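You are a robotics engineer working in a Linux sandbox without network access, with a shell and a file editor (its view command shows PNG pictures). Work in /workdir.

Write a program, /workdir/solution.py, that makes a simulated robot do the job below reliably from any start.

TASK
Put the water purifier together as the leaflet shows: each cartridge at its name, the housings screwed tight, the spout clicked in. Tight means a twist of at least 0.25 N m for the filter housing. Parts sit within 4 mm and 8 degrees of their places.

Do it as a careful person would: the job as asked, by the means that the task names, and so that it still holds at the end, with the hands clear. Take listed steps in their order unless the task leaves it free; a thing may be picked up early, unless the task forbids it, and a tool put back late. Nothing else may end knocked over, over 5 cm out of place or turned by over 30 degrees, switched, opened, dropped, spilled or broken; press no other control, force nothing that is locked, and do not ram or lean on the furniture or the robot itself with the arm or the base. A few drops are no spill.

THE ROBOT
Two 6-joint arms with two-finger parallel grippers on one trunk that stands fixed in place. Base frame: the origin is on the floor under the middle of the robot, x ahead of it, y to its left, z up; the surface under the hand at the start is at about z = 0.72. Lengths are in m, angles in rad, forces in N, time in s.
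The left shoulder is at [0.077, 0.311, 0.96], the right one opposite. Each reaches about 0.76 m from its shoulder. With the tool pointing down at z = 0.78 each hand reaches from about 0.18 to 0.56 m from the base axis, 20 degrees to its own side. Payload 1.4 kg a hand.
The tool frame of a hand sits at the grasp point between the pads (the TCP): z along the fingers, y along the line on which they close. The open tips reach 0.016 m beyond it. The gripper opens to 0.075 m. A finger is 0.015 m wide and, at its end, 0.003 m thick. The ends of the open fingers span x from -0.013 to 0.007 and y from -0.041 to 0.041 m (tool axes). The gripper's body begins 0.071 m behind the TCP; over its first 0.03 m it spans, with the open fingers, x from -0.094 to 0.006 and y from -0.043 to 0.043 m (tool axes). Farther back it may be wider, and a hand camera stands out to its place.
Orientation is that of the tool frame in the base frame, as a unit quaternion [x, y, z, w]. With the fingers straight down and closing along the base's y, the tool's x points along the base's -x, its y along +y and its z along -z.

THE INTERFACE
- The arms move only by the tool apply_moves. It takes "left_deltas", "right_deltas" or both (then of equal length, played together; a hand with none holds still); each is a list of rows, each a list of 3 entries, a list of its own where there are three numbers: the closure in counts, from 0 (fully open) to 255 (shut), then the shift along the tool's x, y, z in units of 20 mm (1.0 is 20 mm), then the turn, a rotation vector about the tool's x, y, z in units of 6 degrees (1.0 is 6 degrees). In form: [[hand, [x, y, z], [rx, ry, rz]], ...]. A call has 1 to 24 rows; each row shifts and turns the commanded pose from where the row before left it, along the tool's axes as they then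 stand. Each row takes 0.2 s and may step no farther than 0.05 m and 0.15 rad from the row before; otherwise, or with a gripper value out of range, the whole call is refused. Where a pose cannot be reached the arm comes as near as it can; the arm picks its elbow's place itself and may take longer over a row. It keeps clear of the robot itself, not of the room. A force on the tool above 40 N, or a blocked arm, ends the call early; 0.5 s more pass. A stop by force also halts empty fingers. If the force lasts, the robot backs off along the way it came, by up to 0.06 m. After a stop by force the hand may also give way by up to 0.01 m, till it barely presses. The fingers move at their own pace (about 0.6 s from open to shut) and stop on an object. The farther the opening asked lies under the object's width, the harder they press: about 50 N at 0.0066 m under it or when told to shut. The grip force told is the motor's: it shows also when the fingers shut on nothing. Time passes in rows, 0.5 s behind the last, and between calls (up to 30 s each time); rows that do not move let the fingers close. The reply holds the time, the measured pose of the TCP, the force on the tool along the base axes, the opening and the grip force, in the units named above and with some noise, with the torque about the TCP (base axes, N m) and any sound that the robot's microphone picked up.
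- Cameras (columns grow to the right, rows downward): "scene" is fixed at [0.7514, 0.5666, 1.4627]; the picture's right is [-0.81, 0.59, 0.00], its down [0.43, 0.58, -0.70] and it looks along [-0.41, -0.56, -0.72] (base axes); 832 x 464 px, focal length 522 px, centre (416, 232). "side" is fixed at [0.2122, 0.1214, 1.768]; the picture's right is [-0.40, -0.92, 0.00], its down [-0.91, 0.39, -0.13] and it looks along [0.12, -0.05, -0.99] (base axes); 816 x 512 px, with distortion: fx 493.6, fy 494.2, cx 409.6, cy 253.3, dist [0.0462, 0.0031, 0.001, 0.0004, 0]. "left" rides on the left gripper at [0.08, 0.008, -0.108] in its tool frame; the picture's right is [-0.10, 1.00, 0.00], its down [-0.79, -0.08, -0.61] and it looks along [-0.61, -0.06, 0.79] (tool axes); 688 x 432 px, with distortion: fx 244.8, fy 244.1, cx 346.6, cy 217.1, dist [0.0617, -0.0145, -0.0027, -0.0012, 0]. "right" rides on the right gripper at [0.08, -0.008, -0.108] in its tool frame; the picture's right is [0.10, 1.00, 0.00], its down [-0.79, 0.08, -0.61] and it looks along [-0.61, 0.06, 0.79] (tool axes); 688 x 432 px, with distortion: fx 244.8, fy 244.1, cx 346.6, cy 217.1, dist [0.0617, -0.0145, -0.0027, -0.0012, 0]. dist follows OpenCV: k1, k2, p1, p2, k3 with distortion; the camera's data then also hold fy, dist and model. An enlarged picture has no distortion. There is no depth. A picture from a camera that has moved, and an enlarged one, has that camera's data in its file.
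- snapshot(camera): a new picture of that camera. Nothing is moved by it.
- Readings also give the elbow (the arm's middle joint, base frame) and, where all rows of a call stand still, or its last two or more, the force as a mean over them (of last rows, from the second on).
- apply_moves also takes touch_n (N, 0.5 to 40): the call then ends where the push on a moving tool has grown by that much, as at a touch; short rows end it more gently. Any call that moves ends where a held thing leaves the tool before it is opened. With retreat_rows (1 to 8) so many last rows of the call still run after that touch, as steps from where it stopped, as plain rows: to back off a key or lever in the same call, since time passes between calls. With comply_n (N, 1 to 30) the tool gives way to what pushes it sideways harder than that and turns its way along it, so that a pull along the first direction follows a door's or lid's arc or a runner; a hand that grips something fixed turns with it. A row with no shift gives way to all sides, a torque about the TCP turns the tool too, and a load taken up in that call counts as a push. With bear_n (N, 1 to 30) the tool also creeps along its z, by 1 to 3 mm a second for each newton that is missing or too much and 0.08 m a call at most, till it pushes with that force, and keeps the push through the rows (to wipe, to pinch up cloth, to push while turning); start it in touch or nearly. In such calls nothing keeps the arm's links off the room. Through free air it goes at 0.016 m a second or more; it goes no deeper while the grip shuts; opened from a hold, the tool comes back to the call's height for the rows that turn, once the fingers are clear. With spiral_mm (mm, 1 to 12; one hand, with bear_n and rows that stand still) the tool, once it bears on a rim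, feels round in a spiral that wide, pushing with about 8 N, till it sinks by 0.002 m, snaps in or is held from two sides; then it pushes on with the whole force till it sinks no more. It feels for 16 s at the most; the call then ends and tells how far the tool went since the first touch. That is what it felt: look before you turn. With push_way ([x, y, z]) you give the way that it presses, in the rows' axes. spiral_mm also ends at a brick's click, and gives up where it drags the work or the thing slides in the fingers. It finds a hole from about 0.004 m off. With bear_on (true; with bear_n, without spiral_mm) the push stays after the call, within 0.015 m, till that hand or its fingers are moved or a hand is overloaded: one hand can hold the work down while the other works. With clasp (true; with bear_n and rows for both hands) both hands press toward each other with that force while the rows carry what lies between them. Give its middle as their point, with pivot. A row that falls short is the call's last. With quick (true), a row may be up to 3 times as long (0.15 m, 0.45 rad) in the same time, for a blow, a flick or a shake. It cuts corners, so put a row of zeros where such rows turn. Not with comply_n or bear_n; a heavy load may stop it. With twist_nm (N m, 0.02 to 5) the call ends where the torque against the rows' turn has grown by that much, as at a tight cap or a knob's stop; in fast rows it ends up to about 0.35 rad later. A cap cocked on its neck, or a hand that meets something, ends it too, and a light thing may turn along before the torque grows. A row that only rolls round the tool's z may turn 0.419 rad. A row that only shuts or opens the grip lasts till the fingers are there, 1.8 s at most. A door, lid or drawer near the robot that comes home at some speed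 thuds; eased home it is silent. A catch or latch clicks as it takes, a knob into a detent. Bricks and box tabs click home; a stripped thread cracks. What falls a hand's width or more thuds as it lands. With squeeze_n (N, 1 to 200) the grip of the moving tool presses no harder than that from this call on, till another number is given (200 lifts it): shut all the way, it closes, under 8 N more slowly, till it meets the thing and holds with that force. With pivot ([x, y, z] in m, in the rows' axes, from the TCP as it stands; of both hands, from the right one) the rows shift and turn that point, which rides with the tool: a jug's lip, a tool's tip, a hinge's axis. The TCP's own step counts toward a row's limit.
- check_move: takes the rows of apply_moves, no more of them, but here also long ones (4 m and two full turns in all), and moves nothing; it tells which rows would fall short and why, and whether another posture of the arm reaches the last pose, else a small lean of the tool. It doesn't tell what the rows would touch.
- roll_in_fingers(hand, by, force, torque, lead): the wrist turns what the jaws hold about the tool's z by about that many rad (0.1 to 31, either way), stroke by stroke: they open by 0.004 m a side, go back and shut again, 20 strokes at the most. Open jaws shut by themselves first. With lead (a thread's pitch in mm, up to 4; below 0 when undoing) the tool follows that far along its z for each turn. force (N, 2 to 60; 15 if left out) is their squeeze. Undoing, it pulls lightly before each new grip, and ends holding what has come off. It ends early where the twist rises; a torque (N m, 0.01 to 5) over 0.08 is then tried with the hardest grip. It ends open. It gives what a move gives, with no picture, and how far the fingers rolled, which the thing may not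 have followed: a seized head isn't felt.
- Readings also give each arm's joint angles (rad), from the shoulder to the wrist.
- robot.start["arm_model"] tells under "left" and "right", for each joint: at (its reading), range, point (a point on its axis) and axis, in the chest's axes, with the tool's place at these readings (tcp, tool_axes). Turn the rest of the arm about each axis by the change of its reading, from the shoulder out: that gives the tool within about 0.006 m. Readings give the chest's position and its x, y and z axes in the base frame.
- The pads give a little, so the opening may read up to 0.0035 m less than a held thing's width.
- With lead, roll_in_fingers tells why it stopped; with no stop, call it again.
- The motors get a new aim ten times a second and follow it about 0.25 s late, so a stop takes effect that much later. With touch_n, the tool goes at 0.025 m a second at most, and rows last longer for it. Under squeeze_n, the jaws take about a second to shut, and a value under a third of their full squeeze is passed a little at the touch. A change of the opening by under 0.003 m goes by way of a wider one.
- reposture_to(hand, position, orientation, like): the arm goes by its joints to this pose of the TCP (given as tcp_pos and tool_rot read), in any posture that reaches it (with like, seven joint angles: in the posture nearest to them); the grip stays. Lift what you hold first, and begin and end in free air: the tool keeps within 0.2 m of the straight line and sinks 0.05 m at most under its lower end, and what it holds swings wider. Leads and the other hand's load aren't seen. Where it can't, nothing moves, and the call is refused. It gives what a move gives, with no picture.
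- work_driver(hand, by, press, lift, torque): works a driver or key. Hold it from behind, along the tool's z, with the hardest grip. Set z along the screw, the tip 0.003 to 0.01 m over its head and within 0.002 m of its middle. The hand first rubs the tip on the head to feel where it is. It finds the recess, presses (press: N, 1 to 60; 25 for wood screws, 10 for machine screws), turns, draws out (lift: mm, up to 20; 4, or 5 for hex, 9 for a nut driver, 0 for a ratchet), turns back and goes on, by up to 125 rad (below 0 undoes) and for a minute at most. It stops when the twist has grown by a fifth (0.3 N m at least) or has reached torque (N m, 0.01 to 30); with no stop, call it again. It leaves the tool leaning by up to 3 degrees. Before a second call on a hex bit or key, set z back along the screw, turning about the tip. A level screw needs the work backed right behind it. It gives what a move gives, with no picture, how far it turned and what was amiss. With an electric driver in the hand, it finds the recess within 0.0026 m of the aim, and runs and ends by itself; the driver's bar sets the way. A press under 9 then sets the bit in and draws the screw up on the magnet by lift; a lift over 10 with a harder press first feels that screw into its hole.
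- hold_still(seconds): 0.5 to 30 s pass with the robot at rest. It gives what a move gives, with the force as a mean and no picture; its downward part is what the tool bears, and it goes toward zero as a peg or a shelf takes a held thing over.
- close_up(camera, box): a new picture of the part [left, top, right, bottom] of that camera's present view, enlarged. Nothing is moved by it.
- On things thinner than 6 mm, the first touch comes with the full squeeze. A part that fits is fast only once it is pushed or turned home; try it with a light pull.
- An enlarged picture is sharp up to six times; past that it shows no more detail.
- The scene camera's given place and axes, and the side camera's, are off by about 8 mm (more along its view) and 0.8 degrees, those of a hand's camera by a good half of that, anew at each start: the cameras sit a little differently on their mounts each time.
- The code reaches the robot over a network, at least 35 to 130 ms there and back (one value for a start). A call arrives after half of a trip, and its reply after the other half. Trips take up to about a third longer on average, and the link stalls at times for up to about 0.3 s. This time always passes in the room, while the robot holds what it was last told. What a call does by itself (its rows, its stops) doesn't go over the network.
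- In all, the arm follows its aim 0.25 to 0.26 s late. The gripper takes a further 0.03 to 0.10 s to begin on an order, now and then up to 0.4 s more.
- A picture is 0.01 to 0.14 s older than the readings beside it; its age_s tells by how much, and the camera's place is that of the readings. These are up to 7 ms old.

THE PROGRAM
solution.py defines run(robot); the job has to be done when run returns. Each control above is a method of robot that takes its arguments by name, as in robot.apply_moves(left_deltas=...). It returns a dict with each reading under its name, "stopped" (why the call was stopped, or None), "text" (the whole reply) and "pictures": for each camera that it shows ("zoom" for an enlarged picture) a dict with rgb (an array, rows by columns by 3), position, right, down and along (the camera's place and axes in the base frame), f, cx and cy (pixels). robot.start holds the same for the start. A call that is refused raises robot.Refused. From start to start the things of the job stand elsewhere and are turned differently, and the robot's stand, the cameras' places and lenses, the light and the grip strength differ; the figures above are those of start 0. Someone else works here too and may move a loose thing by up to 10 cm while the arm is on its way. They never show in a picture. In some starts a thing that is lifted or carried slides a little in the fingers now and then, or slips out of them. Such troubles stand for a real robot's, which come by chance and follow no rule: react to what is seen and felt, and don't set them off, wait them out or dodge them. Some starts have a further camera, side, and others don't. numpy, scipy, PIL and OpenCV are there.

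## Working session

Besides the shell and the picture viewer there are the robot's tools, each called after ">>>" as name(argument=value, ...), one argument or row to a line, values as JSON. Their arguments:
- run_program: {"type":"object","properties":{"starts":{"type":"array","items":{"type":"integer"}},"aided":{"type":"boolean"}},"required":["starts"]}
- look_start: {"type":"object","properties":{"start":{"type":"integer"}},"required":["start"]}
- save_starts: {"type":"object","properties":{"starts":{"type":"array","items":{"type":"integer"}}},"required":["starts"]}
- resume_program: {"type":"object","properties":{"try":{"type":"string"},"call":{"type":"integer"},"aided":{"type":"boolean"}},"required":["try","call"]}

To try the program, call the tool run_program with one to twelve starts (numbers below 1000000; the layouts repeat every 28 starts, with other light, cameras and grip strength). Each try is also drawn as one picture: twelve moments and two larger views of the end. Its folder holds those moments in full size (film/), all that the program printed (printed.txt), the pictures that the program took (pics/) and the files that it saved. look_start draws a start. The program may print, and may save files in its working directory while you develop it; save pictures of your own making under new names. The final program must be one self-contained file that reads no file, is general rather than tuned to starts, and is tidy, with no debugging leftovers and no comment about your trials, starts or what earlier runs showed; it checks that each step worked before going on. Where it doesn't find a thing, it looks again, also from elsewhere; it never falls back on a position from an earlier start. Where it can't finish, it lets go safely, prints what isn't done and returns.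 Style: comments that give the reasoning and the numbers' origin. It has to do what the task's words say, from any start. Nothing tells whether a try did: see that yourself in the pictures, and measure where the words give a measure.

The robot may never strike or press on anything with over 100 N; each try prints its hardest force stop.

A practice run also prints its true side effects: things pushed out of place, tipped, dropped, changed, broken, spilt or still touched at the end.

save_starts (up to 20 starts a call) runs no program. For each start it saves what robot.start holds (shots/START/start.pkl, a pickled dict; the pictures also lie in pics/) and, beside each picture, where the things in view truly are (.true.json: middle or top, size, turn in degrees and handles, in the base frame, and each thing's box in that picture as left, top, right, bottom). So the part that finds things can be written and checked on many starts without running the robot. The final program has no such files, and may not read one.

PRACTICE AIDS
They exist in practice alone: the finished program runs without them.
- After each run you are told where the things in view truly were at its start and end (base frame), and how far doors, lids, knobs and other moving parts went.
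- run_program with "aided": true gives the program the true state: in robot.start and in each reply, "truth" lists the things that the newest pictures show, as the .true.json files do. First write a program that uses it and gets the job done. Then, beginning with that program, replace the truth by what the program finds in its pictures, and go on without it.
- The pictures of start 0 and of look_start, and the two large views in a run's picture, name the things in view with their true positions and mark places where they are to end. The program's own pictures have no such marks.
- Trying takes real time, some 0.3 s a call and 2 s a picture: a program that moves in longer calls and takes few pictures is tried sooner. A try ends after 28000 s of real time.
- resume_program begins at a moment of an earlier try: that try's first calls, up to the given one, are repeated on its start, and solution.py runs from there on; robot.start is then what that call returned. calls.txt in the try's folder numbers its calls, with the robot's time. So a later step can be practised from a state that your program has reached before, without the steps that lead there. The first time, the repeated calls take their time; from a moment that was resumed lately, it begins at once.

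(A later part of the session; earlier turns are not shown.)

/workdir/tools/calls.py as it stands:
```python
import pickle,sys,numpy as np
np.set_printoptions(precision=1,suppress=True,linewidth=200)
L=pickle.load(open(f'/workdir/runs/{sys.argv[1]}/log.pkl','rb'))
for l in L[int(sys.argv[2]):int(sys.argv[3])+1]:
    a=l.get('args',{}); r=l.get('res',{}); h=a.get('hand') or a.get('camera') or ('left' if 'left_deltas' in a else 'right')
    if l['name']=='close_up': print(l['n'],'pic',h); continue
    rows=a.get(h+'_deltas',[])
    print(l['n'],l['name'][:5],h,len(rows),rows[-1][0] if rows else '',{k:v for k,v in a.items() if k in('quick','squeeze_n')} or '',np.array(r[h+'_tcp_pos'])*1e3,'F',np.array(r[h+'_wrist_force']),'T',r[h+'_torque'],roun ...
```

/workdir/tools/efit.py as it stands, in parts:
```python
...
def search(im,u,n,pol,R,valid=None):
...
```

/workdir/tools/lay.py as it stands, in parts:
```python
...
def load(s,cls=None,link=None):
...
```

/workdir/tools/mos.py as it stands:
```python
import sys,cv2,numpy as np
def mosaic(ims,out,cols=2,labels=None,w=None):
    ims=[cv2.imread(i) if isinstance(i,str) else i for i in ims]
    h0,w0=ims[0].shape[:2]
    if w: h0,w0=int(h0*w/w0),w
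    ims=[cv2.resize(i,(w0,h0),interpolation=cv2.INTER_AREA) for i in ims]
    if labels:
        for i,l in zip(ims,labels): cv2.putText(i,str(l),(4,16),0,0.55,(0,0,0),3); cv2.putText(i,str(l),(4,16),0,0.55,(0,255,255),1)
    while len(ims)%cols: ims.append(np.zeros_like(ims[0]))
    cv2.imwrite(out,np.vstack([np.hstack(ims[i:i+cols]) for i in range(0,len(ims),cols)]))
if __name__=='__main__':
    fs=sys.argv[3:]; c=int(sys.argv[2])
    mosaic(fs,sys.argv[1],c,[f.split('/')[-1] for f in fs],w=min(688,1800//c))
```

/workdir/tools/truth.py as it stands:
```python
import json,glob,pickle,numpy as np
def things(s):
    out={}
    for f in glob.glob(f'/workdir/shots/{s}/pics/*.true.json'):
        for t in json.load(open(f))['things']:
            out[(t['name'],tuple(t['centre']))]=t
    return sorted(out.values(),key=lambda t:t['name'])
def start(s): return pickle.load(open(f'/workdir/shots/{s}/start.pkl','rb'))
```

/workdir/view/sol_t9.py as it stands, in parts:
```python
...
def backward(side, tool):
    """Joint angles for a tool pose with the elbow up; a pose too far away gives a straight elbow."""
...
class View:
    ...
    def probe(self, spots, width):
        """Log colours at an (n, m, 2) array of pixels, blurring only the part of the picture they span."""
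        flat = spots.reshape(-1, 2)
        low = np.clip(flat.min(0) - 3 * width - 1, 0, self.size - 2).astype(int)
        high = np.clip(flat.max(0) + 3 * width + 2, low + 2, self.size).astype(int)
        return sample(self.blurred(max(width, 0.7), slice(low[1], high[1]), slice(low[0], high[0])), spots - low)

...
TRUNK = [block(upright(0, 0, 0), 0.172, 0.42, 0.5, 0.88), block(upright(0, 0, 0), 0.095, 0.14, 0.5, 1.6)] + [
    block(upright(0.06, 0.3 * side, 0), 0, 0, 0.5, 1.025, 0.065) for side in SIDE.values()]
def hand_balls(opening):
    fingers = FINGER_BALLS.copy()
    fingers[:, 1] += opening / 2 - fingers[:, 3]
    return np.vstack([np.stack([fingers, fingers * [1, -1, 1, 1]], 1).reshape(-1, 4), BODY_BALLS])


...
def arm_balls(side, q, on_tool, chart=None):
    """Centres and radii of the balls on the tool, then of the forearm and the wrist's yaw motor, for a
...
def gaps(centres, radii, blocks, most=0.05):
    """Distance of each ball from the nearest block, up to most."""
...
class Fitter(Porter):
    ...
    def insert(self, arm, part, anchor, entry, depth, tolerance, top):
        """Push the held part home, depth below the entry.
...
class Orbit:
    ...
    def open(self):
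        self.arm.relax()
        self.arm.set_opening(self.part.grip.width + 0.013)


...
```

```bash
cd /workdir; cat src/80_eyes.py src/84_survey.py
```

```text
# ---------------------------------------------------------------- seeing

class Eyes:
    """Keeps track of where the base and the parts are."""

    def __init__(self, link):
        self.link, self.chart = link, Map()
        self.arms = [Arm(link, name) for name in SIDE]
        self.lenses = {arm: View(arm, link.readings["pictures"][arm.name]) for arm in self.arms}
        self.base = Part("base", BASE)
        self.rings = [Part("seal ring", RING, RING_GRIP, "red", floors=TABLE + np.array([0.002, 0.016, BASE.top]))
                      for _ in range(3)]
        self.cartridges = [Part(name + " cartridge", CARTRIDGES[name], CARTRIDGE_GRIP, colour, (0, 90))
                           for name, colour in (("sediment", "white"), ("carbon", "black"), ("mineral", "green"))]
        self.plugs = [Part("end plug", PLUG, PLUG_GRIP, "yellow", (0, 53, 117)) for _ in range(3)]
        self.housings = [Part("housing", HOUSING, HOUSING_GRIP, "blue", (0, 90.7)) for _ in range(3)]
        self.spout = Part("spout", STORED_SPOUT, SPOUT_GRIP, "chrome")
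        self.parts = self.rings + self.cartridges + self.plugs + self.housings + [self.spout]
        self.fixtures, self.vacated, self.bare, self.tours = [], [], None, 0
        self.tried, self.shunned = [], []

    def tool(self, arm):
        return self.chart.tool(arm.side, arm.q)

    def where(self, part):
        if part.holder:
            return self.tool(part.holder) @ part.in_hand
        if part.mark:
            return part.mark.pose
        return None if part.seat is None else self.base.mark.pose @ part.seat

    def known(self, *but):
        """The things whose place is known, with their poses."""
        placed = [(part, self.where(part)) for part in [self.base] + self.parts if part not in but]
        return [(part, at) for part, at in placed if at is not None]

    def picture(self, arm, points=None):
        """An enlarged picture that takes in these points of the room, or all but the lens's rim."""
        lens = self.lenses[arm]
        size, middle = lens.size * 0.884, lens.size * [0.5, 0.442]
        if points is not None:
            pixels = lens.pixels(carry(inverse(self.tool(arm) @ self.chart.on_hand(lens)), points))
            low, high = np.clip(pixels.min(0) - 12, 0, lens.size), np.clip(pixels.max(0) + 12, 0, lens.size)
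            size = lens.size * np.clip(((high - low) / lens.size).max(), 0.22, 0.884)
            middle = np.clip((low + high) / 2, size / 2, lens.size - size / 2)
        box = [int(edge) for edge in (*(middle - size / 2), *(middle + size / 2))]
        view = View(arm, self.link.call("close_up", camera=arm.name, box=box)["pictures"]["zoom"])
        view.hide_hand(inverse(self.chart.on_hand(view)), 0.0015 if self.chart.fingers else 0.007)
        return view

    def screens(self, view, part, at):
        """What may hide a part that has this pose in the view's camera frame."""
        back, middle = inverse(self.chart.camera(view)), carry(at, part.shape.middle)
        found = []
        for where, solids, bore in (screen for other, there in self.known(part) for screen in other.shape.screens(back @ there)):
            (radius, bottom, _), top = solids[0], solids[-1][2]
            centre = carry(where, Z * (bottom + top) / 2)
            wide = math.hypot(radius, (top - bottom) / 2) / length(centre) + (part.shape.reach + 0.02) / length(middle)
            if length(unit(centre) - unit(middle)) < 1.2 * wide:
                found.append((where, solids, bore))
        return found

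    def sight(self, view, part, at, spread, slip=0.008, merit=lambda fit: fit.support):
        """Fit a part near the pose where it is expected in the camera frame, or return None."""
        shape, screens = part.shape, self.screens(view, part, at)
        pixel = shape.distance(inverse(at)[:3, 3]) / view.f

        def starts():
            yield view.vote(shape, at, 0.003, screens)
            slid = view.slide(shape, at, slip, screens)[0]
            # From coarse to fine, beginning at 4 mm, for when the part is also turned.
            rough = view.fit(shape, slid, spread, screens, np.geomspace(np.clip(0.004 / pixel, 4, 24), 4, 4))
            if rough:
                yield view.vote(shape, rough.pose, 0.002, screens)
            if not rough or best is None or best.support > 0.5:
                yield view.vote(shape, best.pose if best and best.support > 0.65 else slid, 0.006, screens)

        best = None
        for start in starts():
            fit = view.fit(shape, start, spread, screens)
            if fit and fit.count >= (20 if shape is BASE else 10) and (best is None or merit(fit) > merit(best)):
                best = fit
                if merit(fit) > shape.plain:
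                    break
        return best if best and best.support > shape.plain - 0.2 else None

    def sight_mark(self, view, part, mark):
        at, spread = self.chart.expect(view, mark.pose, mark.spread + spread_of(0.03, 0.003))
        sighting = self.sight(view, part, at, spread, min(0.02, 2 * math.sqrt(spread[3, 3] + spread[4, 4])))
        note("observe", part.name, sighting and (round(sighting.support, 2), sighting.count), view=view,
             shape=part.shape, at=sighting.pose if sighting else at, screens=self.screens(view, part, at))
        return sighting

    def observe(self, view, part):
        """Add what the view shows of a thing that lies about; if it has moved, start it afresh."""
        mark = part.mark
        sighting = self.sight_mark(view, part, mark)
        if sighting is None:
            return False
        at, spread = self.chart.expect(view, mark.pose, mark.spread)
        surprise = sighting.weighed(at, spread)[0]
        note("  surprise", round(surprise, 1), "shift", (sighting.pose[:3, 3] - at[:3, 3]) * 1e3)
        if surprise > 6:
            part.mark = resting(part.shape, mark.pose, 0.01)
        self.chart.add(view, part.mark, sighting)
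        return True

    def observe_held(self, view, part, widely):
        """One picture hardly tells a part's tilt from its distance, so the fit is weighed against the
        pose in which the pads took it, unless it has clearly slid or pivoted between them."""
        on_hand, pad = self.chart.on_hand(view), part.grip.pad
        into = both(on_hand[:3, :3].T) @ lever_effect(part.grasp[:3, 3] - pad)
        firm = into @ spread_of([0.012, 0.03, 0.02], [0.0018, 0.0015, 0.0018]) @ into.T
        loose = into @ spread_of([0.012, 0.15, 0.02], [0.005, 0.0015, 0.005]) @ into.T
        grasp, best = inverse(on_hand) @ part.grasp, None

        # Chrome has false edges all over, so the spout needs more proof of having moved.
        doubt, pivot = (0.22, 0.5) if part is self.spout else (0.08 if widely else 0.15, 1)

        def merit(fit):
            return fit.support - min(doubt, 0.006 * fit.weighed(grasp, firm)[0] ** 2)

        moves = [(0, angle) for angle in (0.12, -0.12, 0.25, -0.25)]
        if widely:
            slides = 0.012 - np.arange(0, 0.03 + 0.45 * min(part.shape.height, 0.13), 0.012)
            moves += [(slide, angle) for angle in (0, 0.3, -0.3) for slide in slides if abs(slide) > 0.006]
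        slipped = [pose(about_y(pivot * angle), pad) @ shifted(part.grasp, -pad) @ pose(at=Z * slide) for slide, angle in moves]
        for guess in [part.in_hand] + slipped:
            fit = self.sight(view, part, inverse(on_hand) @ guess, 2 * firm, merit=merit)
            if fit and (best is None or merit(fit) > merit(best)):
                best, near = fit, inverse(on_hand) @ guess
            if best and merit(best) > part.shape.plain - (0.08 if widely else 0.15):
                break
        before = part.in_hand
        if best:
            surprise, at = best.weighed(grasp, firm)
            if surprise > 4:
                at = best.weighed(near, loose)[1]
                part.grasp = on_hand @ at
            part.in_hand = on_hand @ at
        note("held", part.name, best and (round(best.support, 2), best.count, round(surprise, 1),
             difference(part.in_hand, before) * 1e3), view=view,
             shape=part.shape, at=inverse(on_hand) @ part.in_hand, screens=self.screens(view, part, inverse(on_hand) @ part.in_hand))
        return best is not None

    def look(self, arm, points, things, widely=False):
        """Take a picture of the points and bring these things up to date. Returns those seen."""
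        view = self.picture(arm, points)
        seen = [part for part in things if part.holder and self.observe_held(view, part, widely)]
        seen += [part for part in things if part.mark and self.observe(view, part)]
        if view.sightings:
            self.chart.solve()
        view.forget()
        return seen


def resting(shape, at, doubt, floor_doubt=0.004):
    """A landmark for a thing that rests near this pose, the doubts (m) being how far off it may be."""
    if shape is BASE:
        return Landmark(upright(at[0, 3], at[1, 3], TABLE, heading(at[:3, 0])),
                        spread_of([0.0005, 0.0005, 0.2], [doubt, doubt, 0.0002]))
    if stands(at):
        return Landmark(at if shape is STORED_SPOUT else pose(swing(at[:3, 2], Z) @ at[:3, :3], at[:3, 3]),
                        spread_of([0.015, 0.015, 0.2], [doubt, doubt, floor_doubt]))
    return Landmark(at, spread_of(0.1, [doubt, doubt, floor_doubt]))


def stands(at):
    return bool(at[2, 2] > 0.996)


def widened(points, margin):
    return np.vstack([points + way * margin for way in np.vstack([np.eye(3), -np.eye(3)])])


def corners(shape, at, margin=0.0):
    """Points that span a shape."""
    balls = moved_balls(at, shape.balls())
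    return widened(balls[:, :3], balls[:, 3:] + margin)


# ---------------------------------------------------------------- surveying the table

TOUR = np.array([(50, 0.33, -45), (0, 0.22, 0), (-5, 0.4, -65), (-40, 0.27, 0), (-35, 0.42, 70)])
LOOKOUTS = list(itertools.product(range(-60, 61, 15), (0.2, 0.27, 0.34, 0.41), range(-80, 81, 20)))


class Survey(Hands):
    """Finds the base and the parts by looking from above with both hands."""

    def tour(self):
        """Pictures from six lookouts of each hand; every tour takes somewhat different ones."""
        stops = list(TOUR + np.array([8, -0.015, 12]) * (0, 1, -1)[self.tours % 3])
        views = []
        # The hands go opposite ways round, so that they never meet in the middle.
        for pair in zip(stops + [PARKED], stops[::-1] + [PARKED]):
            aims = {}
            for arm, stop in zip(self.arms, pair):
                # At the outset a hand may be low, with nothing known of what stands near it.
                path = [] if self.tours or views else [arm.q - [0, 0.17, 0, -0.1, 0, 0]]
                arm.ask_opening(FULL_OPENING)
                aims[arm] = arm.lead(path + [backward(arm.side, lookout(arm.side, *stop))], 0.04)
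            self.link.play({arm: own + own[-1:] * 2 for arm, own in aims.items()})
            views += [self.picture(arm) for arm in self.arms]
        self.tours += 1
        return views

    def peer(self, points, earlier=()):
        """An enlarged picture of some points, from the lookout that is nearest and most unlike the earlier views."""
        middle = points.mean(0)
        sights = [unit(middle - self.chart.camera(view)[:3, 3]) for view in earlier]
        choices = []
        for arm in self.arms:
            lens, tools = self.lenses[arm], np.array([lookout(arm.side, *stop) for stop in LOOKOUTS])
            cameras = tools @ self.chart.on_hand(lens)
            local = carry(inverse(cameras), points)
            # The fingers fill the lower half of the picture.
            outside = np.maximum(abs(lens.pixels(local) / lens.size - [0.5, 0.26]) - [0.33, 0.2], 0).sum(2).mean(1)
            sight = middle - cameras[:, :3, 3]
            unlike = np.min([np.full(len(tools), 0.7)] + [np.linalg.norm(unit(sight) - old, axis=1) for old in sights], 0)
            costs = np.linalg.norm(sight, axis=1) - 0.3 * unlike + 3 * outside
            costs[leeway(self.chart.joints(arm.side, tools)) < 0.1] = np.inf
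            choices.append((costs.min(), arm, tools[costs.argmin()]))
        _, arm, tool = min(choices, key=lambda choice: choice[0])
        self.make_room(arm)
        self.travel(arm, tool)
        return self.picture(arm, widened(points, 0.03))

    def find_fingers(self, views):
        """The fingers show where each camera sits on its hand; in the mean of a tour only they are sharp."""
        for arm in self.arms:
            own = [view for view in views if view.arm is arm]
            mean, shape = copy.copy(own[0]), Fingers(own[0].opening)
            mean.rgb = np.uint8(np.exp(sum(LOG[view.rgb] for view in own) / len(own)) - 11.5)
            sighting = mean.fit(shape, mean.slide(shape, inverse(mean.mount), 0.012, (), 14)[0], spread_of(0.005, 0.008))
            if sighting is None:
                raise Trouble("a hand camera does not show its fingers")
            self.chart.fingers[arm.side] = (own[0], sighting)
            for view in own:
                view.hide_hand(sighting.pose, 0.0015)

    def trace_base(self, views):
        """Sightings of a base whose necks are covered, near where it was."""
        fitted = sorted((part for part in self.parts if part.seat is not None and not part.holder), key=lambda part: part.colour)
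        if not fitted:
            return []
        tried = []
        for at in Votes(views, [self.chart.camera(view) for view in views]).base_places(self.base.mark.pose, fitted):
            found = [(view, self.sight_mark(view, self.base, resting(BASE, at, 0.008))) for view in views]
            found = [(view, sighting) for view, sighting in found if sighting and sighting.support > 0.75]
            tried.append((sum(sighting.count for _, sighting in found), found))
        count, found = max(tried, key=lambda one: one[0])
        return found if count > 30 + 10 * len(views) else []

    def find_base(self, views):
        """Look for the base where it was, and else everywhere. Returns whether it was seen."""
        seen = self.base.mark and sum(self.observe(view, self.base) for view in views) > len(views) // 4
        if not seen:
            found = self.trace_base(views) or [(view, search_base(view, self.chart.camera(view))) for view in views]
            found = [(view, sighting, self.chart.camera(view) @ sighting.pose) for view, sighting in found if sighting]
            if not found:
                return False
            # A view of one end alone can get the base the wrong way round; the fullest one decides.
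            best = max(found, key=lambda one: one[1].count)[2]
            self.base.mark = resting(BASE, best, 1)
            for view, sighting, at in found:
                if at[:3, 0] @ best[:3, 0] > 0.9 and length((at - best)[:3, 3]) < 0.12:
                    self.chart.add(view, self.base.mark, sighting)
        self.chart.solve(3)
        return True

    def plainest(self, views, part, at, most):
        """The views that show a part at this pose largest, with a weight and the screens of each."""
        found = []
        for view in views:
            local = inverse(self.chart.camera(view)) @ at
            points = carry(local, part.shape.balls()[:, :3])
            found.append((view.shows(view.pixels(points)).mean() ** 2 * view.f / max(points[:, 2].mean(), 0.05), view, local))
        found.sort(key=lambda one: -one[0])
        return [(weight, view, self.screens(view, part, local)) for weight, view, local in found[:most] if weight > 300]

    def agreement(self, shown, part, at):
        """How well the part's outline meets edges in these views, from -1 to 1."""
        scores = [weight * view.slide(part.shape, inverse(self.chart.camera(view)) @ at, 0.012, screens)[1]
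                  for weight, view, screens in shown]
        return sum(scores) / (sum(weight for weight, *_ in shown) + 200)

    def vacant(self, part, at):
        balls = moved_balls(at, part.shape.balls())
        blocks = self.fixtures + [one for other, where in self.known(part) for one in other.shape.blocks(where)]
        return gaps(balls[:, :3], balls[:, 3], blocks).min() > -0.012

    def examine(self, views, part, poses):
        """Of these poses, the one that the views bear out best: the share of its outline that was
        found, a landmark for it, and the sightings."""
        shown = self.plainest(views, part, poses[0], 5)
        # A fit finds few of the chrome arch's edges, so the rough agreement tells the spout's heading better.
        tried, most = [], 1 if part is self.spout else 4
        unlike = 0.1 if part.shape is RING else 0.5
        for at in sorted(poses, key=lambda at: -self.agreement(shown[:5 - most // 2], part, at) - stands(at)):
            if len(tried) < most and all(length(difference(at, mark.pose)[:3]) > unlike for _, mark, _ in tried):
                mark = resting(part.shape, at, 0.006)
                fits = [(weight, view, self.sight_mark(view, part, mark)) for weight, view, _ in shown]
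                share = sum(weight * fit.support for weight, _, fit in fits if fit) / (sum(one[0] for one in shown) + 1)
                tried.append((share, mark, [(view, fit) for _, view, fit in fits if fit]))
        note("examine", part.name, [(one[0], len(one[2]), round(math.degrees(math.acos(min(1, one[1].pose[2, 2])))), round(math.degrees(heading(one[1].pose[:3, 0])))) for one in tried], len(shown), carry(poses[0], part.shape.middle), poses[0][:3, 2])
        # Most parts stand, so it takes clear evidence to believe that one has tipped over.
        return max(tried, key=lambda one: one[0] + 0.08 * stands(one[1].pose))

    def confirm(self, views, part, places):
        """Check a place by its edges, with closer looks while there is doubt."""
        at, close = places[0][1], []
        poses = part.rivals(at)
        poses += [other for _, other in places[1:4] if length((other - at)[:3, 3]) < 0.1 and abs(other[2, 2] - at[2, 2]) > 0.5]
        while True:
            share, mark, fits = self.examine(views + close, part, poses)
            # From afar other things pass for the chrome spout, and a standing plug for a tipped one.
            tricky = part is self.spout or part.shape is PLUG and not stands(mark.pose)
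            enough = len(close) == 2 or len(fits) > 2 - len(close) and (close or not tricky)
            if enough and share > (0.75, part.shape.plain - 0.1, 0.5)[len(close)]:
                part.mark = mark
                for view, fit in fits:
                    self.chart.add(view, mark, fit)
                return
            if len(close) == 2 or close and not any(view in close for view, _ in fits) and share < 0.3:
                return
            points = np.vstack([corners(part.shape, rival) for rival in part.rivals(mark.pose)[::4]])
            close.append(self.peer(points, close + [view for view, _ in fits[:2]]))

    def locate(self, views, votes, alike):
        """Find parts of one kind: colour says where they may be, edges confirm it."""
        kind = alike[0]
        places = [(score, at) for score, at in votes.candidates(kind.shape, kind.colour, kind.stances(24), 40)
                  if score > 0.25 and self.vacant(kind, at)]
        places = [(score + self.agreement(self.plainest(views, kind, at, 3), kind, at), at)
                  for score, at in places if score > 0.6 * places[0][0]]
        places.sort(key=lambda place: -place[0])
        for _ in range(len(alike) + 3):
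            part = next((part for part in alike if not part.mark), None)
            places = [place for place in places if part and place[0] > 0.6 and self.vacant(part, place[1])]
            if not places:
                break
            note("candidate", part.name, [place[0] for place in places[:4]])
            self.confirm(views, part, places)
            places = places[1:]
        self.chart.solve(2)

    def missing(self):
        return [part for part in self.parts if self.where(part) is None]

    def take_stock(self, views):
        """Find the leaflet, the parts that are missing and the bare table in these views."""
        # Each kind that is found improves the calibration for the fainter ones after it.
        for colours in (("red", "green", "black", "blue"), ("yellow", "white", "chrome")):
            votes = Votes(views, [self.chart.camera(view) for view in views])
            facing = [upright(0, 0, TABLE, yaw) for yaw in np.radians(np.arange(-120, -59, 3))]
            [(score, at)] = votes.candidates(LEAFLET, "ink", facing, 1)
            note("leaflet", score, at[:3, 3], heading(at[:3, 0]))
            self.fixtures = LEAFLET.blocks(at) if score > 0.5 else self.fixtures
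            for colour in colours:
                alike = [part for part in self.missing() if part.colour == colour]
                if alike:
                    self.locate(views, votes, alike)
        self.bare = votes.bare_table()

    def survey(self):
        """Find the base and all that lies about; with something missing, look again from elsewhere."""
        views = []
        for attempt in range(3):
            for arm in self.arms:
                if self.tours:
                    self.park(arm)
            fresh = self.tour()
            views += fresh
            if not self.chart.fingers:
                self.find_fingers(fresh)
            if not attempt:
                for part in self.parts:
                    part.mark = None
            if self.find_base(fresh):
                self.take_stock(views)
                if not self.missing():
                    break
        for view in views:
            view.forget()
        if not self.base.mark:
            raise Trouble("the base is not to be seen")
```

```bash
cd /workdir; ls exp tools; cat exp/full.py; cat tools/mk.sh; grep -l check_move exp/*.py; cat /tmp/t9.py
```

```text
exp:
common.py
e1.py
e2.py
e3.py
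e4.py
e5.py
full.py
g5.py
g6.py
g7.py
g8.py
guard.txt
lib0.py
lib1.py
p1.py
p2.py
p3.py
p4.py
p5.py
p6.py
p7.py
peck.py
s1.py
s2.py
short.py

tools:
a1.py
a10.py
a2.py
a3.py
a4.py
a5.py
a6.py
a7.py
a8.py
a9.py
b1.py
b2.py
b3.py
b4.py
basefit.py
bm.py
calls.py
cols.py
data.py
dev.py
ed.py
efit.py
fing.py
g1.py
g2.py
g3.py
g4.py
geo.py
harness.py
hg.py
hp.py
hs.py
hs2.py
hs3.py
hs4.py
hs5.py
kin0.py
lay.py
maps.py
mk.sh
mkcal.py
mock.py
mos.py
nt.sh
off.py
pk.py
pul.py
pul2.py
replay.py
sb.py
sb2.py
sb3.py
slide.py
stiff.py
sv.py
t_base.py
tm.py
truth.py
turns.py
class Cap(BaseException): pass
def guarded(robot,body,wall=3600,troubles=6):
    import traceback
    robot=Rec(robot); J=Job(Link(robot)); P=Job.attempt; C=Link.call
    def persist(s,step,*a):
        try: return P(s,step,*a)
        finally: robot.save()
    def call(s,name,**k):
        if _tm.time()-robot.t0>wall or sum(' TROUBLE ' in t for t in _NOTES)>troubles: raise Cap()
        return C(s,name,**k)
    Job.attempt=persist; Link.call=call
    try: body(J)
    except Cap: note('CAP'); print('CAP')
    except Exception: note('CRASH',traceback.format_exc()); print(traceback.format_exc())
    finally: robot.save(); print('time',J.link.readings['time_s'],'calls',len(robot.log),_NOTES[-1],'cpu',round(_tm.process_time()))
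def run(robot): guarded(robot,Job.work,4200,7)
#!/bin/sh
cd /workdir; cat src/*.py tools/harness.py exp/$1.py > solution.py; python3 -m py_compile solution.py
exp/g6.py
exp/g7.py
exp/g8.py
import sys; sys.path.insert(0,'/workdir/tools')
from off import *
from scipy.spatial.transform import Rotation as R
import re
for run in sorted(os.listdir('runs')):
    if not run.startswith(('031','030','029')): continue
    try: L=getlog(run)
    except Exception: continue
    aim={}; worst=(1,0)
    for l in L:
        if not l or 'res' not in l: continue
        if l['name']=='start':
            for h in SIDE: aim[h]=forward(SIDE[h],np.delete(l['res'][h+'_joint angles'],2))[0]
        if l['name']=='reposture_to': a=l['args']; aim[a['hand']]=pose(R.from_quat(a['orientation']).as_matrix(),a['position'])
        if l['name']=='apply_moves':
            t=l['res']['text']; m=re.search(r"row (\d+): the arm would meet (.*?); short by ([\d.]+)",t)
            for h in SIDE:
                P=[]
                for c,s,r in l['args'].get(h+'_deltas',[]):
                    aim[h]=aim[h]@pose(R.from_rotvec(np.radians(6)*np.array(r)).as_matrix(),np.array(s)*.02); P.append(aim[h])
                if not P: continue
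                g=gaps(*arm_balls(SIDE[h],backward(SIDE[h],np.array(P)),hand_balls(l['res'][h+'_opening'])),TRUNK)
                if m and h+' hand out' in t:
                    k=int(m[1])-1; print(run,l['n'],m[2],m[3],'gap',(g[max(0,k-2):k+1].min(1)*1e3).round(),'ball',g[k].argmin(),(P[k][:3,3]*1e3).round())
                elif not l['res']['stopped'] and g.min()<worst[0]: worst=(g.min(),l['n'],g.min(0).argmin())
    if worst[0]<0.008: print('   ',run,'least accepted',worst)
```

```bash
cd /workdir; cat tools/harness.py; ls runs | tr '\n' ' '; df -h /workdir | tail -1
```

```text
# ---- development harness (not part of the final program)
import pickle as _pk, time as _tm, io as _io, os as _os
np.set_printoptions(precision=2,suppress=True,linewidth=200)
def _strip(r):
    r=dict(r)
    if r.get('pictures'): r['pictures']={k:{a:b for a,b in c.items() if a!='rgb'} for k,c in r['pictures'].items()}
    return r
_REC=[None]; _NOTES=[]; _FITS=[]
class Rec:
    def __init__(s,robot,skip=0):
        s._r=robot; s.start=robot.start; s.Refused=robot.Refused; s.log=[None]*skip+[dict(n=skip,name='start',res=_strip(robot.start))]; s.t0=_tm.time(); _REC[0]=s
    def __getattr__(s,name):
        if name.startswith('_'): raise AttributeError(name)
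        def f(**k):
            t=_tm.time()
            try: r=getattr(s._r,name)(**k)
            except s.Refused as e:
                s.log.append(dict(n=len(s.log),name=name,args=k,refused=str(e))); raise
            s.log.append(dict(n=len(s.log),name=name,args=k,res=_strip(r),wall=_tm.time()-t,t=t-s.t0))
            if r.get('stopped'): note('STOPPED',name,r['stopped'])
            if 'heard' in r.get('text','') or 'sound' in r.get('text',''): note('SOUND',[l for l in r['text'].split('\n') if 'heard' in l or 'sound' in l])
            return r
        return f
    def save(s):
        _pk.dump(s.log,open('log.pkl','wb')); _pk.dump(_FITS,open('fits.pkl','wb')); note('wall',round(_tm.time()-s.t0),'robot',round(sum(l.get('wall',0) for l in s.log if l)))
        open('notes.txt','w').write('\n'.join(_NOTES)+'\n')
def _fmt(a):
    if isinstance(a,(tuple,list)): return '('+' '.join(map(_fmt,a))+')'
    if isinstance(a,(float,np.floating)): return '%.4g'%a
    if isinstance(a,np.ndarray): return np.array2string(a,precision=3 if abs(a).max(initial=0)<1 else 1,suppress_small=True).replace('\n','')
    return str(a)
def note(*a,view=None,shape=None,at=None,screens=()):
    n=len(_REC[0].log)-1 if _REC[0] else 0
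    _NOTES.append('%d '%n+' '.join(map(_fmt,a)))
    if not _REC[0]: print(_NOTES[-1])
    if view is not None and _REC[0]:
        if not hasattr(view,'dbg'): view.dbg=view.rgb[...,::-1].copy(); view.dbgn=n
        own,px,ac,st=view.outline(shape,at,screens); _FITS.append((n,_NOTES[-1],at))
        if len(px):
            off,ok=view.find_edges(px,ac,st,2); ok&=abs(off)<1.2
            for p,k in zip(px,ok): cv2.circle(view.dbg,tuple((p*8).round().astype(int).tolist()),8,(0,255,0) if k else (255,0,255),-1,cv2.LINE_AA,3)
        cv2.imwrite('fit_%04d.jpg'%view.dbgn,view.dbg)
def _named(): return {k:v for k,v in globals().items() if isinstance(v,type) and v.__module__==Rec.__module__ or isinstance(v,(Lathe,Base,Grip))}|{'C'+k:v for k,v in CARTRIDGES.items()}
def checkpoint(job,name):
    names={id(v):k for k,v in _named().items()}; link=job.link
    class P(_pk.Pickler):
        def persistent_id(s,o):
            if o is link: return 'LINK'
            if isinstance(o,np.ndarray) and o.size>50000: return 'NONE'
            return names.get(id(o))
    n=len(_REC[0].log)-1
    with open('ck_%s.pkl'%name,'wb') as f: P(f).dump((job,n))
    note('CHECKPOINT',name,n)
def restore(path,robot):
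    link=Link(robot); named=_named()|{'LINK':link,'NONE':None}
    class U(_pk.Unpickler):
        def persistent_load(s,k): return named[k]
    job,n=U(open(path,'rb')).load(); link.robot=Rec(robot,n) if hasattr(robot,'apply_moves') else robot
    return job
002_start0 004_start0 005_start35 005_start63 005_start7 006_start0 007_start7 008_start7 009_start7 010_start7 011_start0 011_start1 011_start10 011_start11 011_start2 011_start3 011_start4 011_start5 011_start6 011_start7 011_start8 011_start9 012_start7 013_start1 013_start4 014_start0 015_start10 016_start10 017_start10 018_start10 019_start0 019_start10 019_start11 019_start6 019_start7 019_start8 020_start0 021_start0 021_start11 021_start6 021_start8 022_start6 023_start0 023_start11 023_start6 023_start7 024_start0 024_start11 024_start6 024_start7 025_start29 025_start30 025_start31 025_start32 025_start34 025_start35 025_start36 025_start37 025_start38 025_start39 025_start40 025_start41 026_start0 026_start11 026_start5 026_start6 027_start0 028_start0 028_start1 028_start10 028_start12 028_start2 028_start3 028_start4 028_start5 028_start7 028_start8 029_start0 029_start1 029_start10 029_start2 029_start3 029_start5 029_start8 029_start9 030_start0 030_start1 030_start10 030_start11 030_start12 030_start2 030_start3 030_start4 030_start5 030_start7 030_start8 030_start9 031_start28 031_start29 031_start30 031_start31 031_start32 031_start33 031_start34 031_start36 031_start37 031_start38 031_start39 031_start41 /dev/vda        252G  6.8G   75G   9% /
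```

```bash
cd /workdir; export OMP_NUM_THREADS=1; cat exp/g8.py; python3 /tmp/t9.py 2>&1 | tail -40
```

```text
def run(robot):
    link=Link(robot); rng=np.random.default_rng(1); out=[]
    for h,n in (('left',450),('right',150)):
        a=Arm(link,h); sd=a.side
        a.follow([backward(sd,pose(hand_axes(0,.1),[.33,.25*sd,1.0]))]); k=0
        while k<n:
            yaw,tilt,z,y=rng.uniform(-3.1,1.),rng.uniform(-.9,1.3),rng.uniform(.73,1.05),rng.uniform(-.22,.08)
            R=hand_axes(yaw*sd,tilt)@about_x(rng.normal(0,.15)); xs=np.arange(24)*-.008+.32+rng.uniform(0,.008)
            goals=np.array([pose(R,[x,y*sd,z]) for x in xs]); ok=leeway(backward(sd,goals))>0.02
            if not ok[:18].all(): continue
            here=forward(sd,a.aim)[0]; rows=[]
            for g in goals:
                st=inverse(here)@g; rows.append([0,(st[:3,3]/.02).tolist(),(turn_vector(st)/math.radians(6)).tolist()]); here=g
            try: r=link.call('check_move',**{h+'_deltas':rows})['text']
            except Trouble as e: r='REF '+str(e)
            out.append((sd,goals,r)); k+=1
        a.follow([backward(sd,lookout(sd,*PARKED))])
    _pk.dump(out,open('probe.pkl','wb'))
    030_start0 least accepted (np.float64(0.003681573909995954), 302, np.int64(15))
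    030_start1 least accepted (np.float64(-0.014543393821584302), 1103, np.int64(27))
    030_start10 least accepted (np.float64(-0.007260064940247508), 785, np.int64(29))
    030_start11 least accepted (np.float64(-0.0056861211134295805), 375, np.int64(24))
    030_start2 least accepted (np.float64(-0.005181176714602255), 756, np.int64(29))
    030_start3 least accepted (np.float64(0.007677211258983692), 990, np.int64(27))
    030_start7 least accepted (np.float64(-0.006769972127906594), 217, np.int64(29))
    031_start28 least accepted (np.float64(0.0029465404516975033), 276, np.int64(15))
    031_start29 least accepted (np.float64(-0.008866588946074484), 571, np.int64(27))
    031_start30 least accepted (np.float64(0.0029788769512981775), 710, np.int64(29))
    031_start31 least accepted (np.float64(0.0012840492686889762), 525, np.int64(24))
    031_start32 least accepted (np.float64(-0.005741265277577352), 318, np.int64(24))
    031_start34 least accepted (np.float64(0.007900035876913996), 531, np.int64(13))
    031_start38 least accepted (np.float64(0.001414443688573623), 346, np.int64(24))
031_start39 238 the robot's body 0.004 gap [-1. -3. -5.] ball 15 [204. 115. 754.]
    031_start39 least accepted (np.float64(-0.00531678806330485), 314, np.int64(24))
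031_start41 262 the robot's body 0.004 gap [ 2. -0. -2.] ball 14 [212. 104. 745.]
031_start41 339 the robot's body 0.022 gap [28. -4. -4.] ball 0 [179.  -1. 830.]
031_start41 363 the robot's body 0.031 gap [8. 1. 0.] ball 0 [190.  14. 840.]
031_start41 388 the robot's body 0.012 gap [45.  9.  9.] ball 1 [202. -10. 860.]
031_start41 444 the robot's body 0.016 gap [27.  7.  6.] ball 1 [196. -12. 862.]
    031_start41 least accepted (np.float64(-0.011054486720793276), 333, np.int64(24))
```

```bash
cd /workdir; ls -la runs/*/probe*.pkl; export OMP_NUM_THREADS=1; cat > /tmp/t10.py <<'E'
import sys; sys.path.insert(0,'/workdir/tools')
from off import *
import pickle,re,glob
for f in glob.glob('runs/*/probe.pkl'):
    P=pickle.load(open(f,'rb')); print(f,len(P))
    print(P[0][-1][:600]); print(P[1][-1][:600])
E
python3 /tmp/t10.py; python3 tools/calls.py 031_start41 338 340; python3 - <<'E'
import pickle
L=pickle.load(open('/workdir/runs/031_start41/log.pkl','rb'))
for n in (262,339,363,388,444):
    print(n,[l for l in L[n]['res']['text'].split('\n') if 'short' in l or 'reach' in l])
E
```

```text
-rw-r--r-- 1 agent agent   31964 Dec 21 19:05 runs/013_start1/probe.pkl
-rw-r--r-- 1 agent agent  225215 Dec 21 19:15 runs/014_start0/probe.pkl
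-rw-r--r-- 1 agent agent 1975561 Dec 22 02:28 runs/027_start0/probe.pkl
runs/027_start0/probe.pkl 600
left hand would fall short: row 1, 2, 3, 4, 5, 6, 7, 8, 9, 10, 11, 12, 13, 14, 15, 16, 17, 18, 19, 20, 21, 22, 23, 24 (row 1: the arm would meet the other arm; short by 0.031 m and 0.14 rad; no clear posture reaches the last pose from here)
every row is in reach
runs/014_start0/probe.pkl 500
left hand would fall short: row 21, 22, 23, 24 (row 21: the arm would meet the robot's body; short by 0.008 m and 0.0 rad; no clear posture reaches the last pose from here; it does with the tool turned by [-0.07, 0.524, 0.0] rad about the base axes)
left hand would fall short: row 20, 21, 22, 23, 24 (row 20: the arm would meet the robot's body; short by 0.011 m and 0.0 rad; no clear posture reaches the last pose from here)
runs/013_start1/probe.pkl 160
left hand would fall short: row 7, 8, 9, 10, 11, 12, 13, 14, 15, 16, 17 (row 7: the arm would meet the robot's body; short by 0.016 m and 0.0 rad; no clear posture reaches the last pose from here)
left hand would fall short: row 7, 8, 9, 10, 11, 12, 13, 14, 15, 16, 17 (row 7: the arm would meet the robot's body; short by 0.017 m and 0.0 rad; no clear posture reaches the last pose from here)
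338 apply right 21 123  [ 311.6 -419.5 1007.5] F [ 4.3 -1.3  1.4] T [0.1, 0.03, -0.08] 38.6  
339 apply left 20 150  [183.1   0.1 856.2] F [-1.1  0.1  1.1] T [0.0, -0.05, -0.09] 31.1  
340 repos left 0   [183.4   0.2 856.7] F [-0.7  0.9 -0.1] T [0.02, 0.02, 0.01] 31.1  
262 ["right hand out of reach, approached as far as the arm can: row 4 (row 4: the arm would meet the robot's body; short by 0.004 m and 0.0 rad)"]
339 ["left hand out of reach, approached as far as the arm can: row 14 (row 14: the arm would meet the robot's body; short by 0.022 m and 0.0 rad)"]
363 ["right hand out of reach, approached as far as the arm can: row 20 (row 20: the arm would meet the robot's body; short by 0.031 m and 0.0 rad)"]
388 ["right hand out of reach, approached as far as the arm can: row 16 (row 16: the arm would meet the robot's body; short by 0.012 m and 0.0 rad)"]
444 ["right hand out of reach, approached as far as the arm can: row 21 (row 21: the arm would meet the robot's body; short by 0.016 m and 0.0 rad)"]
```

```bash
cd /workdir; export OMP_NUM_THREADS=1; cat > /tmp/t10.py <<'E'
import sys; sys.path.insert(0,'/workdir/tools')
from off import *
import pickle,re,glob
P=pickle.load(open('runs/027_start0/probe.pkl','rb'))
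rows=[]
for sd,goals,r in P:
    m=re.search(r"\(row (\d+): the arm would meet the robot's body; short by ([\d.]+)",r)
    if not m: continue
    k=int(m[1])-1
    if k==0: continue
    g=goals[k].copy(); g[0,3]+=min(float(m[2]),0.008)
    c,rad=arm_balls(sd,backward(sd,g[None]),hand_balls(0.075))
    gp=gaps(c,rad,TRUNK,0.2)[0]; b=gp.argmin()
    rows.append((gp[b]*1e3,b,*(c[0,b]*1e3*[1,sd,1]),*(g[:3,3]*1e3*[1,sd,1])))
rows=np.array(rows); print(len(rows))
for b in np.unique(rows[:,1]):
    s=rows[rows[:,1]==b]; print(int(b),len(s),np.percentile(s[:,0],[0,10,50,90,100]).round(1))
s=rows[np.argsort(-rows[:,0])][:25]; print(s.round())
s=rows[rows[:,1]<8]; print(s[np.argsort(s[:,4])].round())
E
python3 /tmp/t10.py
```

```text
160
0 6 [-4.2 -4.2 -4.  -2.6 -1.9]
1 2 [-4.2 -4.2 -4.  -3.8 -3.8]
2 2 [-8.  -8.  -7.8 -7.6 -7.5]
3 5 [-8.  -7.7 -6.8 -4.5 -4.2]
4 1 [-11. -11. -11. -11. -11.]
5 3 [-10.4  -9.3  -5.   -4.8  -4.7]
6 2 [-11.9 -11.8 -11.5 -11.3 -11.2]
8 1 [-6.8 -6.8 -6.8 -6.8 -6.8]
10 9 [-16.  -16.  -11.5  -5.5  -4.5]
11 4 [-15.1 -13.7 -10.2  -9.3  -9. ]
12 5 [-16.  -16.  -14.7 -10.2  -9.9]
13 1 [-11.4 -11.4 -11.4 -11.4 -11.4]
14 13 [-19.8 -14.1  -3.8   2.6   3.2]
15 12 [-17.4 -12.2  -3.9  -0.6   0.3]
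17 2 [-12.9 -12.4 -10.5  -8.6  -8.1]
18 1 [-26.3 -26.3 -26.3 -26.3 -26.3]
20 2 [-9.  -8.8 -8.1 -7.4 -7.2]
21 2 [-24.7 -23.1 -16.7 -10.3  -8.7]
22 5 [-32.1 -31.9 -29.6 -14.   -9.8]
23 1 [-14.5 -14.5 -14.5 -14.5 -14.5]
24 64 [-24.  -24.  -19.1 -10.4  -3.9]
25 9 [-40. -40. -40. -40. -40.]
26 1 [-40. -40. -40. -40. -40.]
27 2 [-36.4 -35.8 -33.4 -31.1 -30.5]
28 1 [-20.2 -20.2 -20.2 -20.2 -20.2]
29 4 [-28.4 -25.7 -17.4 -13.2 -12.2]
[[   3.   14.  197.   57.  854.  280.   65.  794.]
 [   3.   14.  197. -115.  817.  288. -101.  772.]
 [   1.   14.  195.  -47.  844.  229.  -78.  752.]
 [   1.   14.  195.   18.  851.  271.   15.  782.]
 [   1.   14.  195.  -23.  840.  223.  -37.  742.]
 [   0.   14.  194.  -91.  814.  271.  -55.  756.]
 [   0.   15.  194.   63.  806.  265.   64.  731.]
 [  -1.   15.  193.   20.  832.  241.   24.  741.]
 [  -1.   15.  193.   31.  835.  277.   43.  777.]
 [  -2.   15.  192.   18.  809.  255.   52.  735.]
 [  -2.    0.  174. -147.  822.  207. -165.  828.]
 [  -2.   15.  192.   42.  867.  269.   24.  802.]
 [  -3.   15.  191.   88.  843.  219.   63.  747.]
 [  -3.    0.  173.   15.  825.  205.   -4.  831.]
 [  -4.    1.  172.  -40.  828.  208.  -52.  833.]
 [  -4.    0.  172.   87.  850.  199.   61.  858.]
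 [  -4.   14.  190. -133.  867.  251.  -75.  807.]
 [  -4.   24.  192.  -63.  831.  299.   10.  779.]
 [  -4.    0.  171.   43.  860.  194.   16.  873.]
 [  -4.    0.  172.    6.  826.  199.  -15.  843.]
 [  -4.    0.  171.  -11.  812.  192.   18.  824.]
 [  -4.    1.  171.   59.  834.  181.   25.  847.]
 [  -4.    3.  176.  -58.  857.  208.  -68.  852.]
 [  -4.   14.  190. -134.  835.  234. -153.  744.]
 [  -5.   10.  183.  -26.  809.  218.   13.  762.]]
[[ -11.    6.  173.   58.  766.  183.   15.  749.]
 [ -10.    5.  173.   11.  772.  189.  -20.  771.]
 [ -11.    4.  172.  104.  778.  182.   71.  780.]
 [  -7.    3.  173.   16.  778.  181.   49.  779.]
 [  -7.    3.  173. -131.  778.  197. -155.  780.]
 [  -4.    0.  171.  -11.  812.  192.   18.  824.]
 [  -2.    0.  174. -147.  822.  207. -165.  828.]
 [  -3.    0.  173.   15.  825.  205.   -4.  831.]
 [  -4.    0.  172.    6.  826.  199.  -15.  843.]
 [  -4.    1.  172.  -40.  828.  208.  -52.  833.]
 [  -4.    1.  171.   59.  834.  181.   25.  847.]
 [  -4.    0.  172.   87.  850.  199.   61.  858.]
 [  -5.    3.  175.   87.  854.  206.   72.  855.]
 [  -4.    3.  176.  -58.  857.  208.  -68.  852.]
 [  -4.    0.  171.   43.  860.  194.   16.  873.]
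 [  -8.    2.  172.  -91.  870.  202. -107.  872.]
 [ -12.    6.  172.   34.  870.  214.   20.  851.]
 [  -5.    5.  178.    0.  871.  204.   20.  858.]
 [  -8.    3.  167.   14.  873.  194.   -6.  871.]
 [  -8.    2.  169.   18.  874.  173.   52.  871.]
 [  -5.    5.  178.   35.  876.  204.   55.  864.]]
```

```bash
cd /workdir; export OMP_NUM_THREADS=1; sed -e "s/hand_balls(l\['res'\]\[h+'_opening'\])/hand_balls(0.075)/" -e "s/('031','030','029')/('031',)/" /tmp/t9.py > /tmp/t9b.py; python3 /tmp/t9b.py | tail -20; python3 - <<'E'
import pickle,numpy as np
L=pickle.load(open('/workdir/runs/031_start41/log.pkl','rb'))
from scipy.spatial.transform import Rotation as R
for n,h in ((339,'left'),(363,'right'),(388,'right'),(444,'right')):
    r=L[n]['res']; print(n,r[h+'_tcp_pos'],R.from_quat(r[h+'_tool_rot']).as_matrix().T.round(2).tolist(),r[h+'_opening'],L[n]['args'][h+'_deltas'][0][0], L[n-1]['res'][h+'_opening'])
E
```

```text
    031_start28 least accepted (np.float64(-0.014714656998113453), 276, np.int64(15))
    031_start29 least accepted (np.float64(-0.009180445301812546), 717, np.int64(5))
    031_start30 least accepted (np.float64(0.0029788769512981775), 710, np.int64(29))
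    031_start31 least accepted (np.float64(0.0012840492686889762), 525, np.int64(24))
    031_start32 least accepted (np.float64(-0.005741265277577352), 318, np.int64(24))
    031_start34 least accepted (np.float64(0.003926795668227959), 531, np.int64(13))
    031_start38 least accepted (np.float64(-0.003434496981064475), 343, np.int64(11))
031_start39 238 the robot's body 0.004 gap [-22. -22. -22.] ball 15 [204. 115. 754.]
    031_start39 least accepted (np.float64(-0.019483188505615458), 237, np.int64(15))
031_start41 262 the robot's body 0.004 gap [-12. -14. -15.] ball 14 [212. 104. 745.]
031_start41 339 the robot's body 0.022 gap [28. -4. -4.] ball 0 [179.  -1. 830.]
031_start41 363 the robot's body 0.031 gap [ 5. -8. -8.] ball 8 [190.  14. 840.]
031_start41 388 the robot's body 0.012 gap [27. -2. -5.] ball 3 [202. -10. 860.]
031_start41 444 the robot's body 0.016 gap [  5.  -2. -12.] ball 7 [196. -12. 862.]
    031_start41 least accepted (np.float64(-0.022), 270, np.int64(14))
339 [0.1831, 0.0001, 0.8562] [[-0.76, 0.07, 0.65], [0.06, 1.0, -0.04], [-0.65, 0.01, -0.76]] 0.0311 150 0.026Traceback (most recent call last):
  File "<stdin>", line 5, in <module>
KeyError: 'right_opening'
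```

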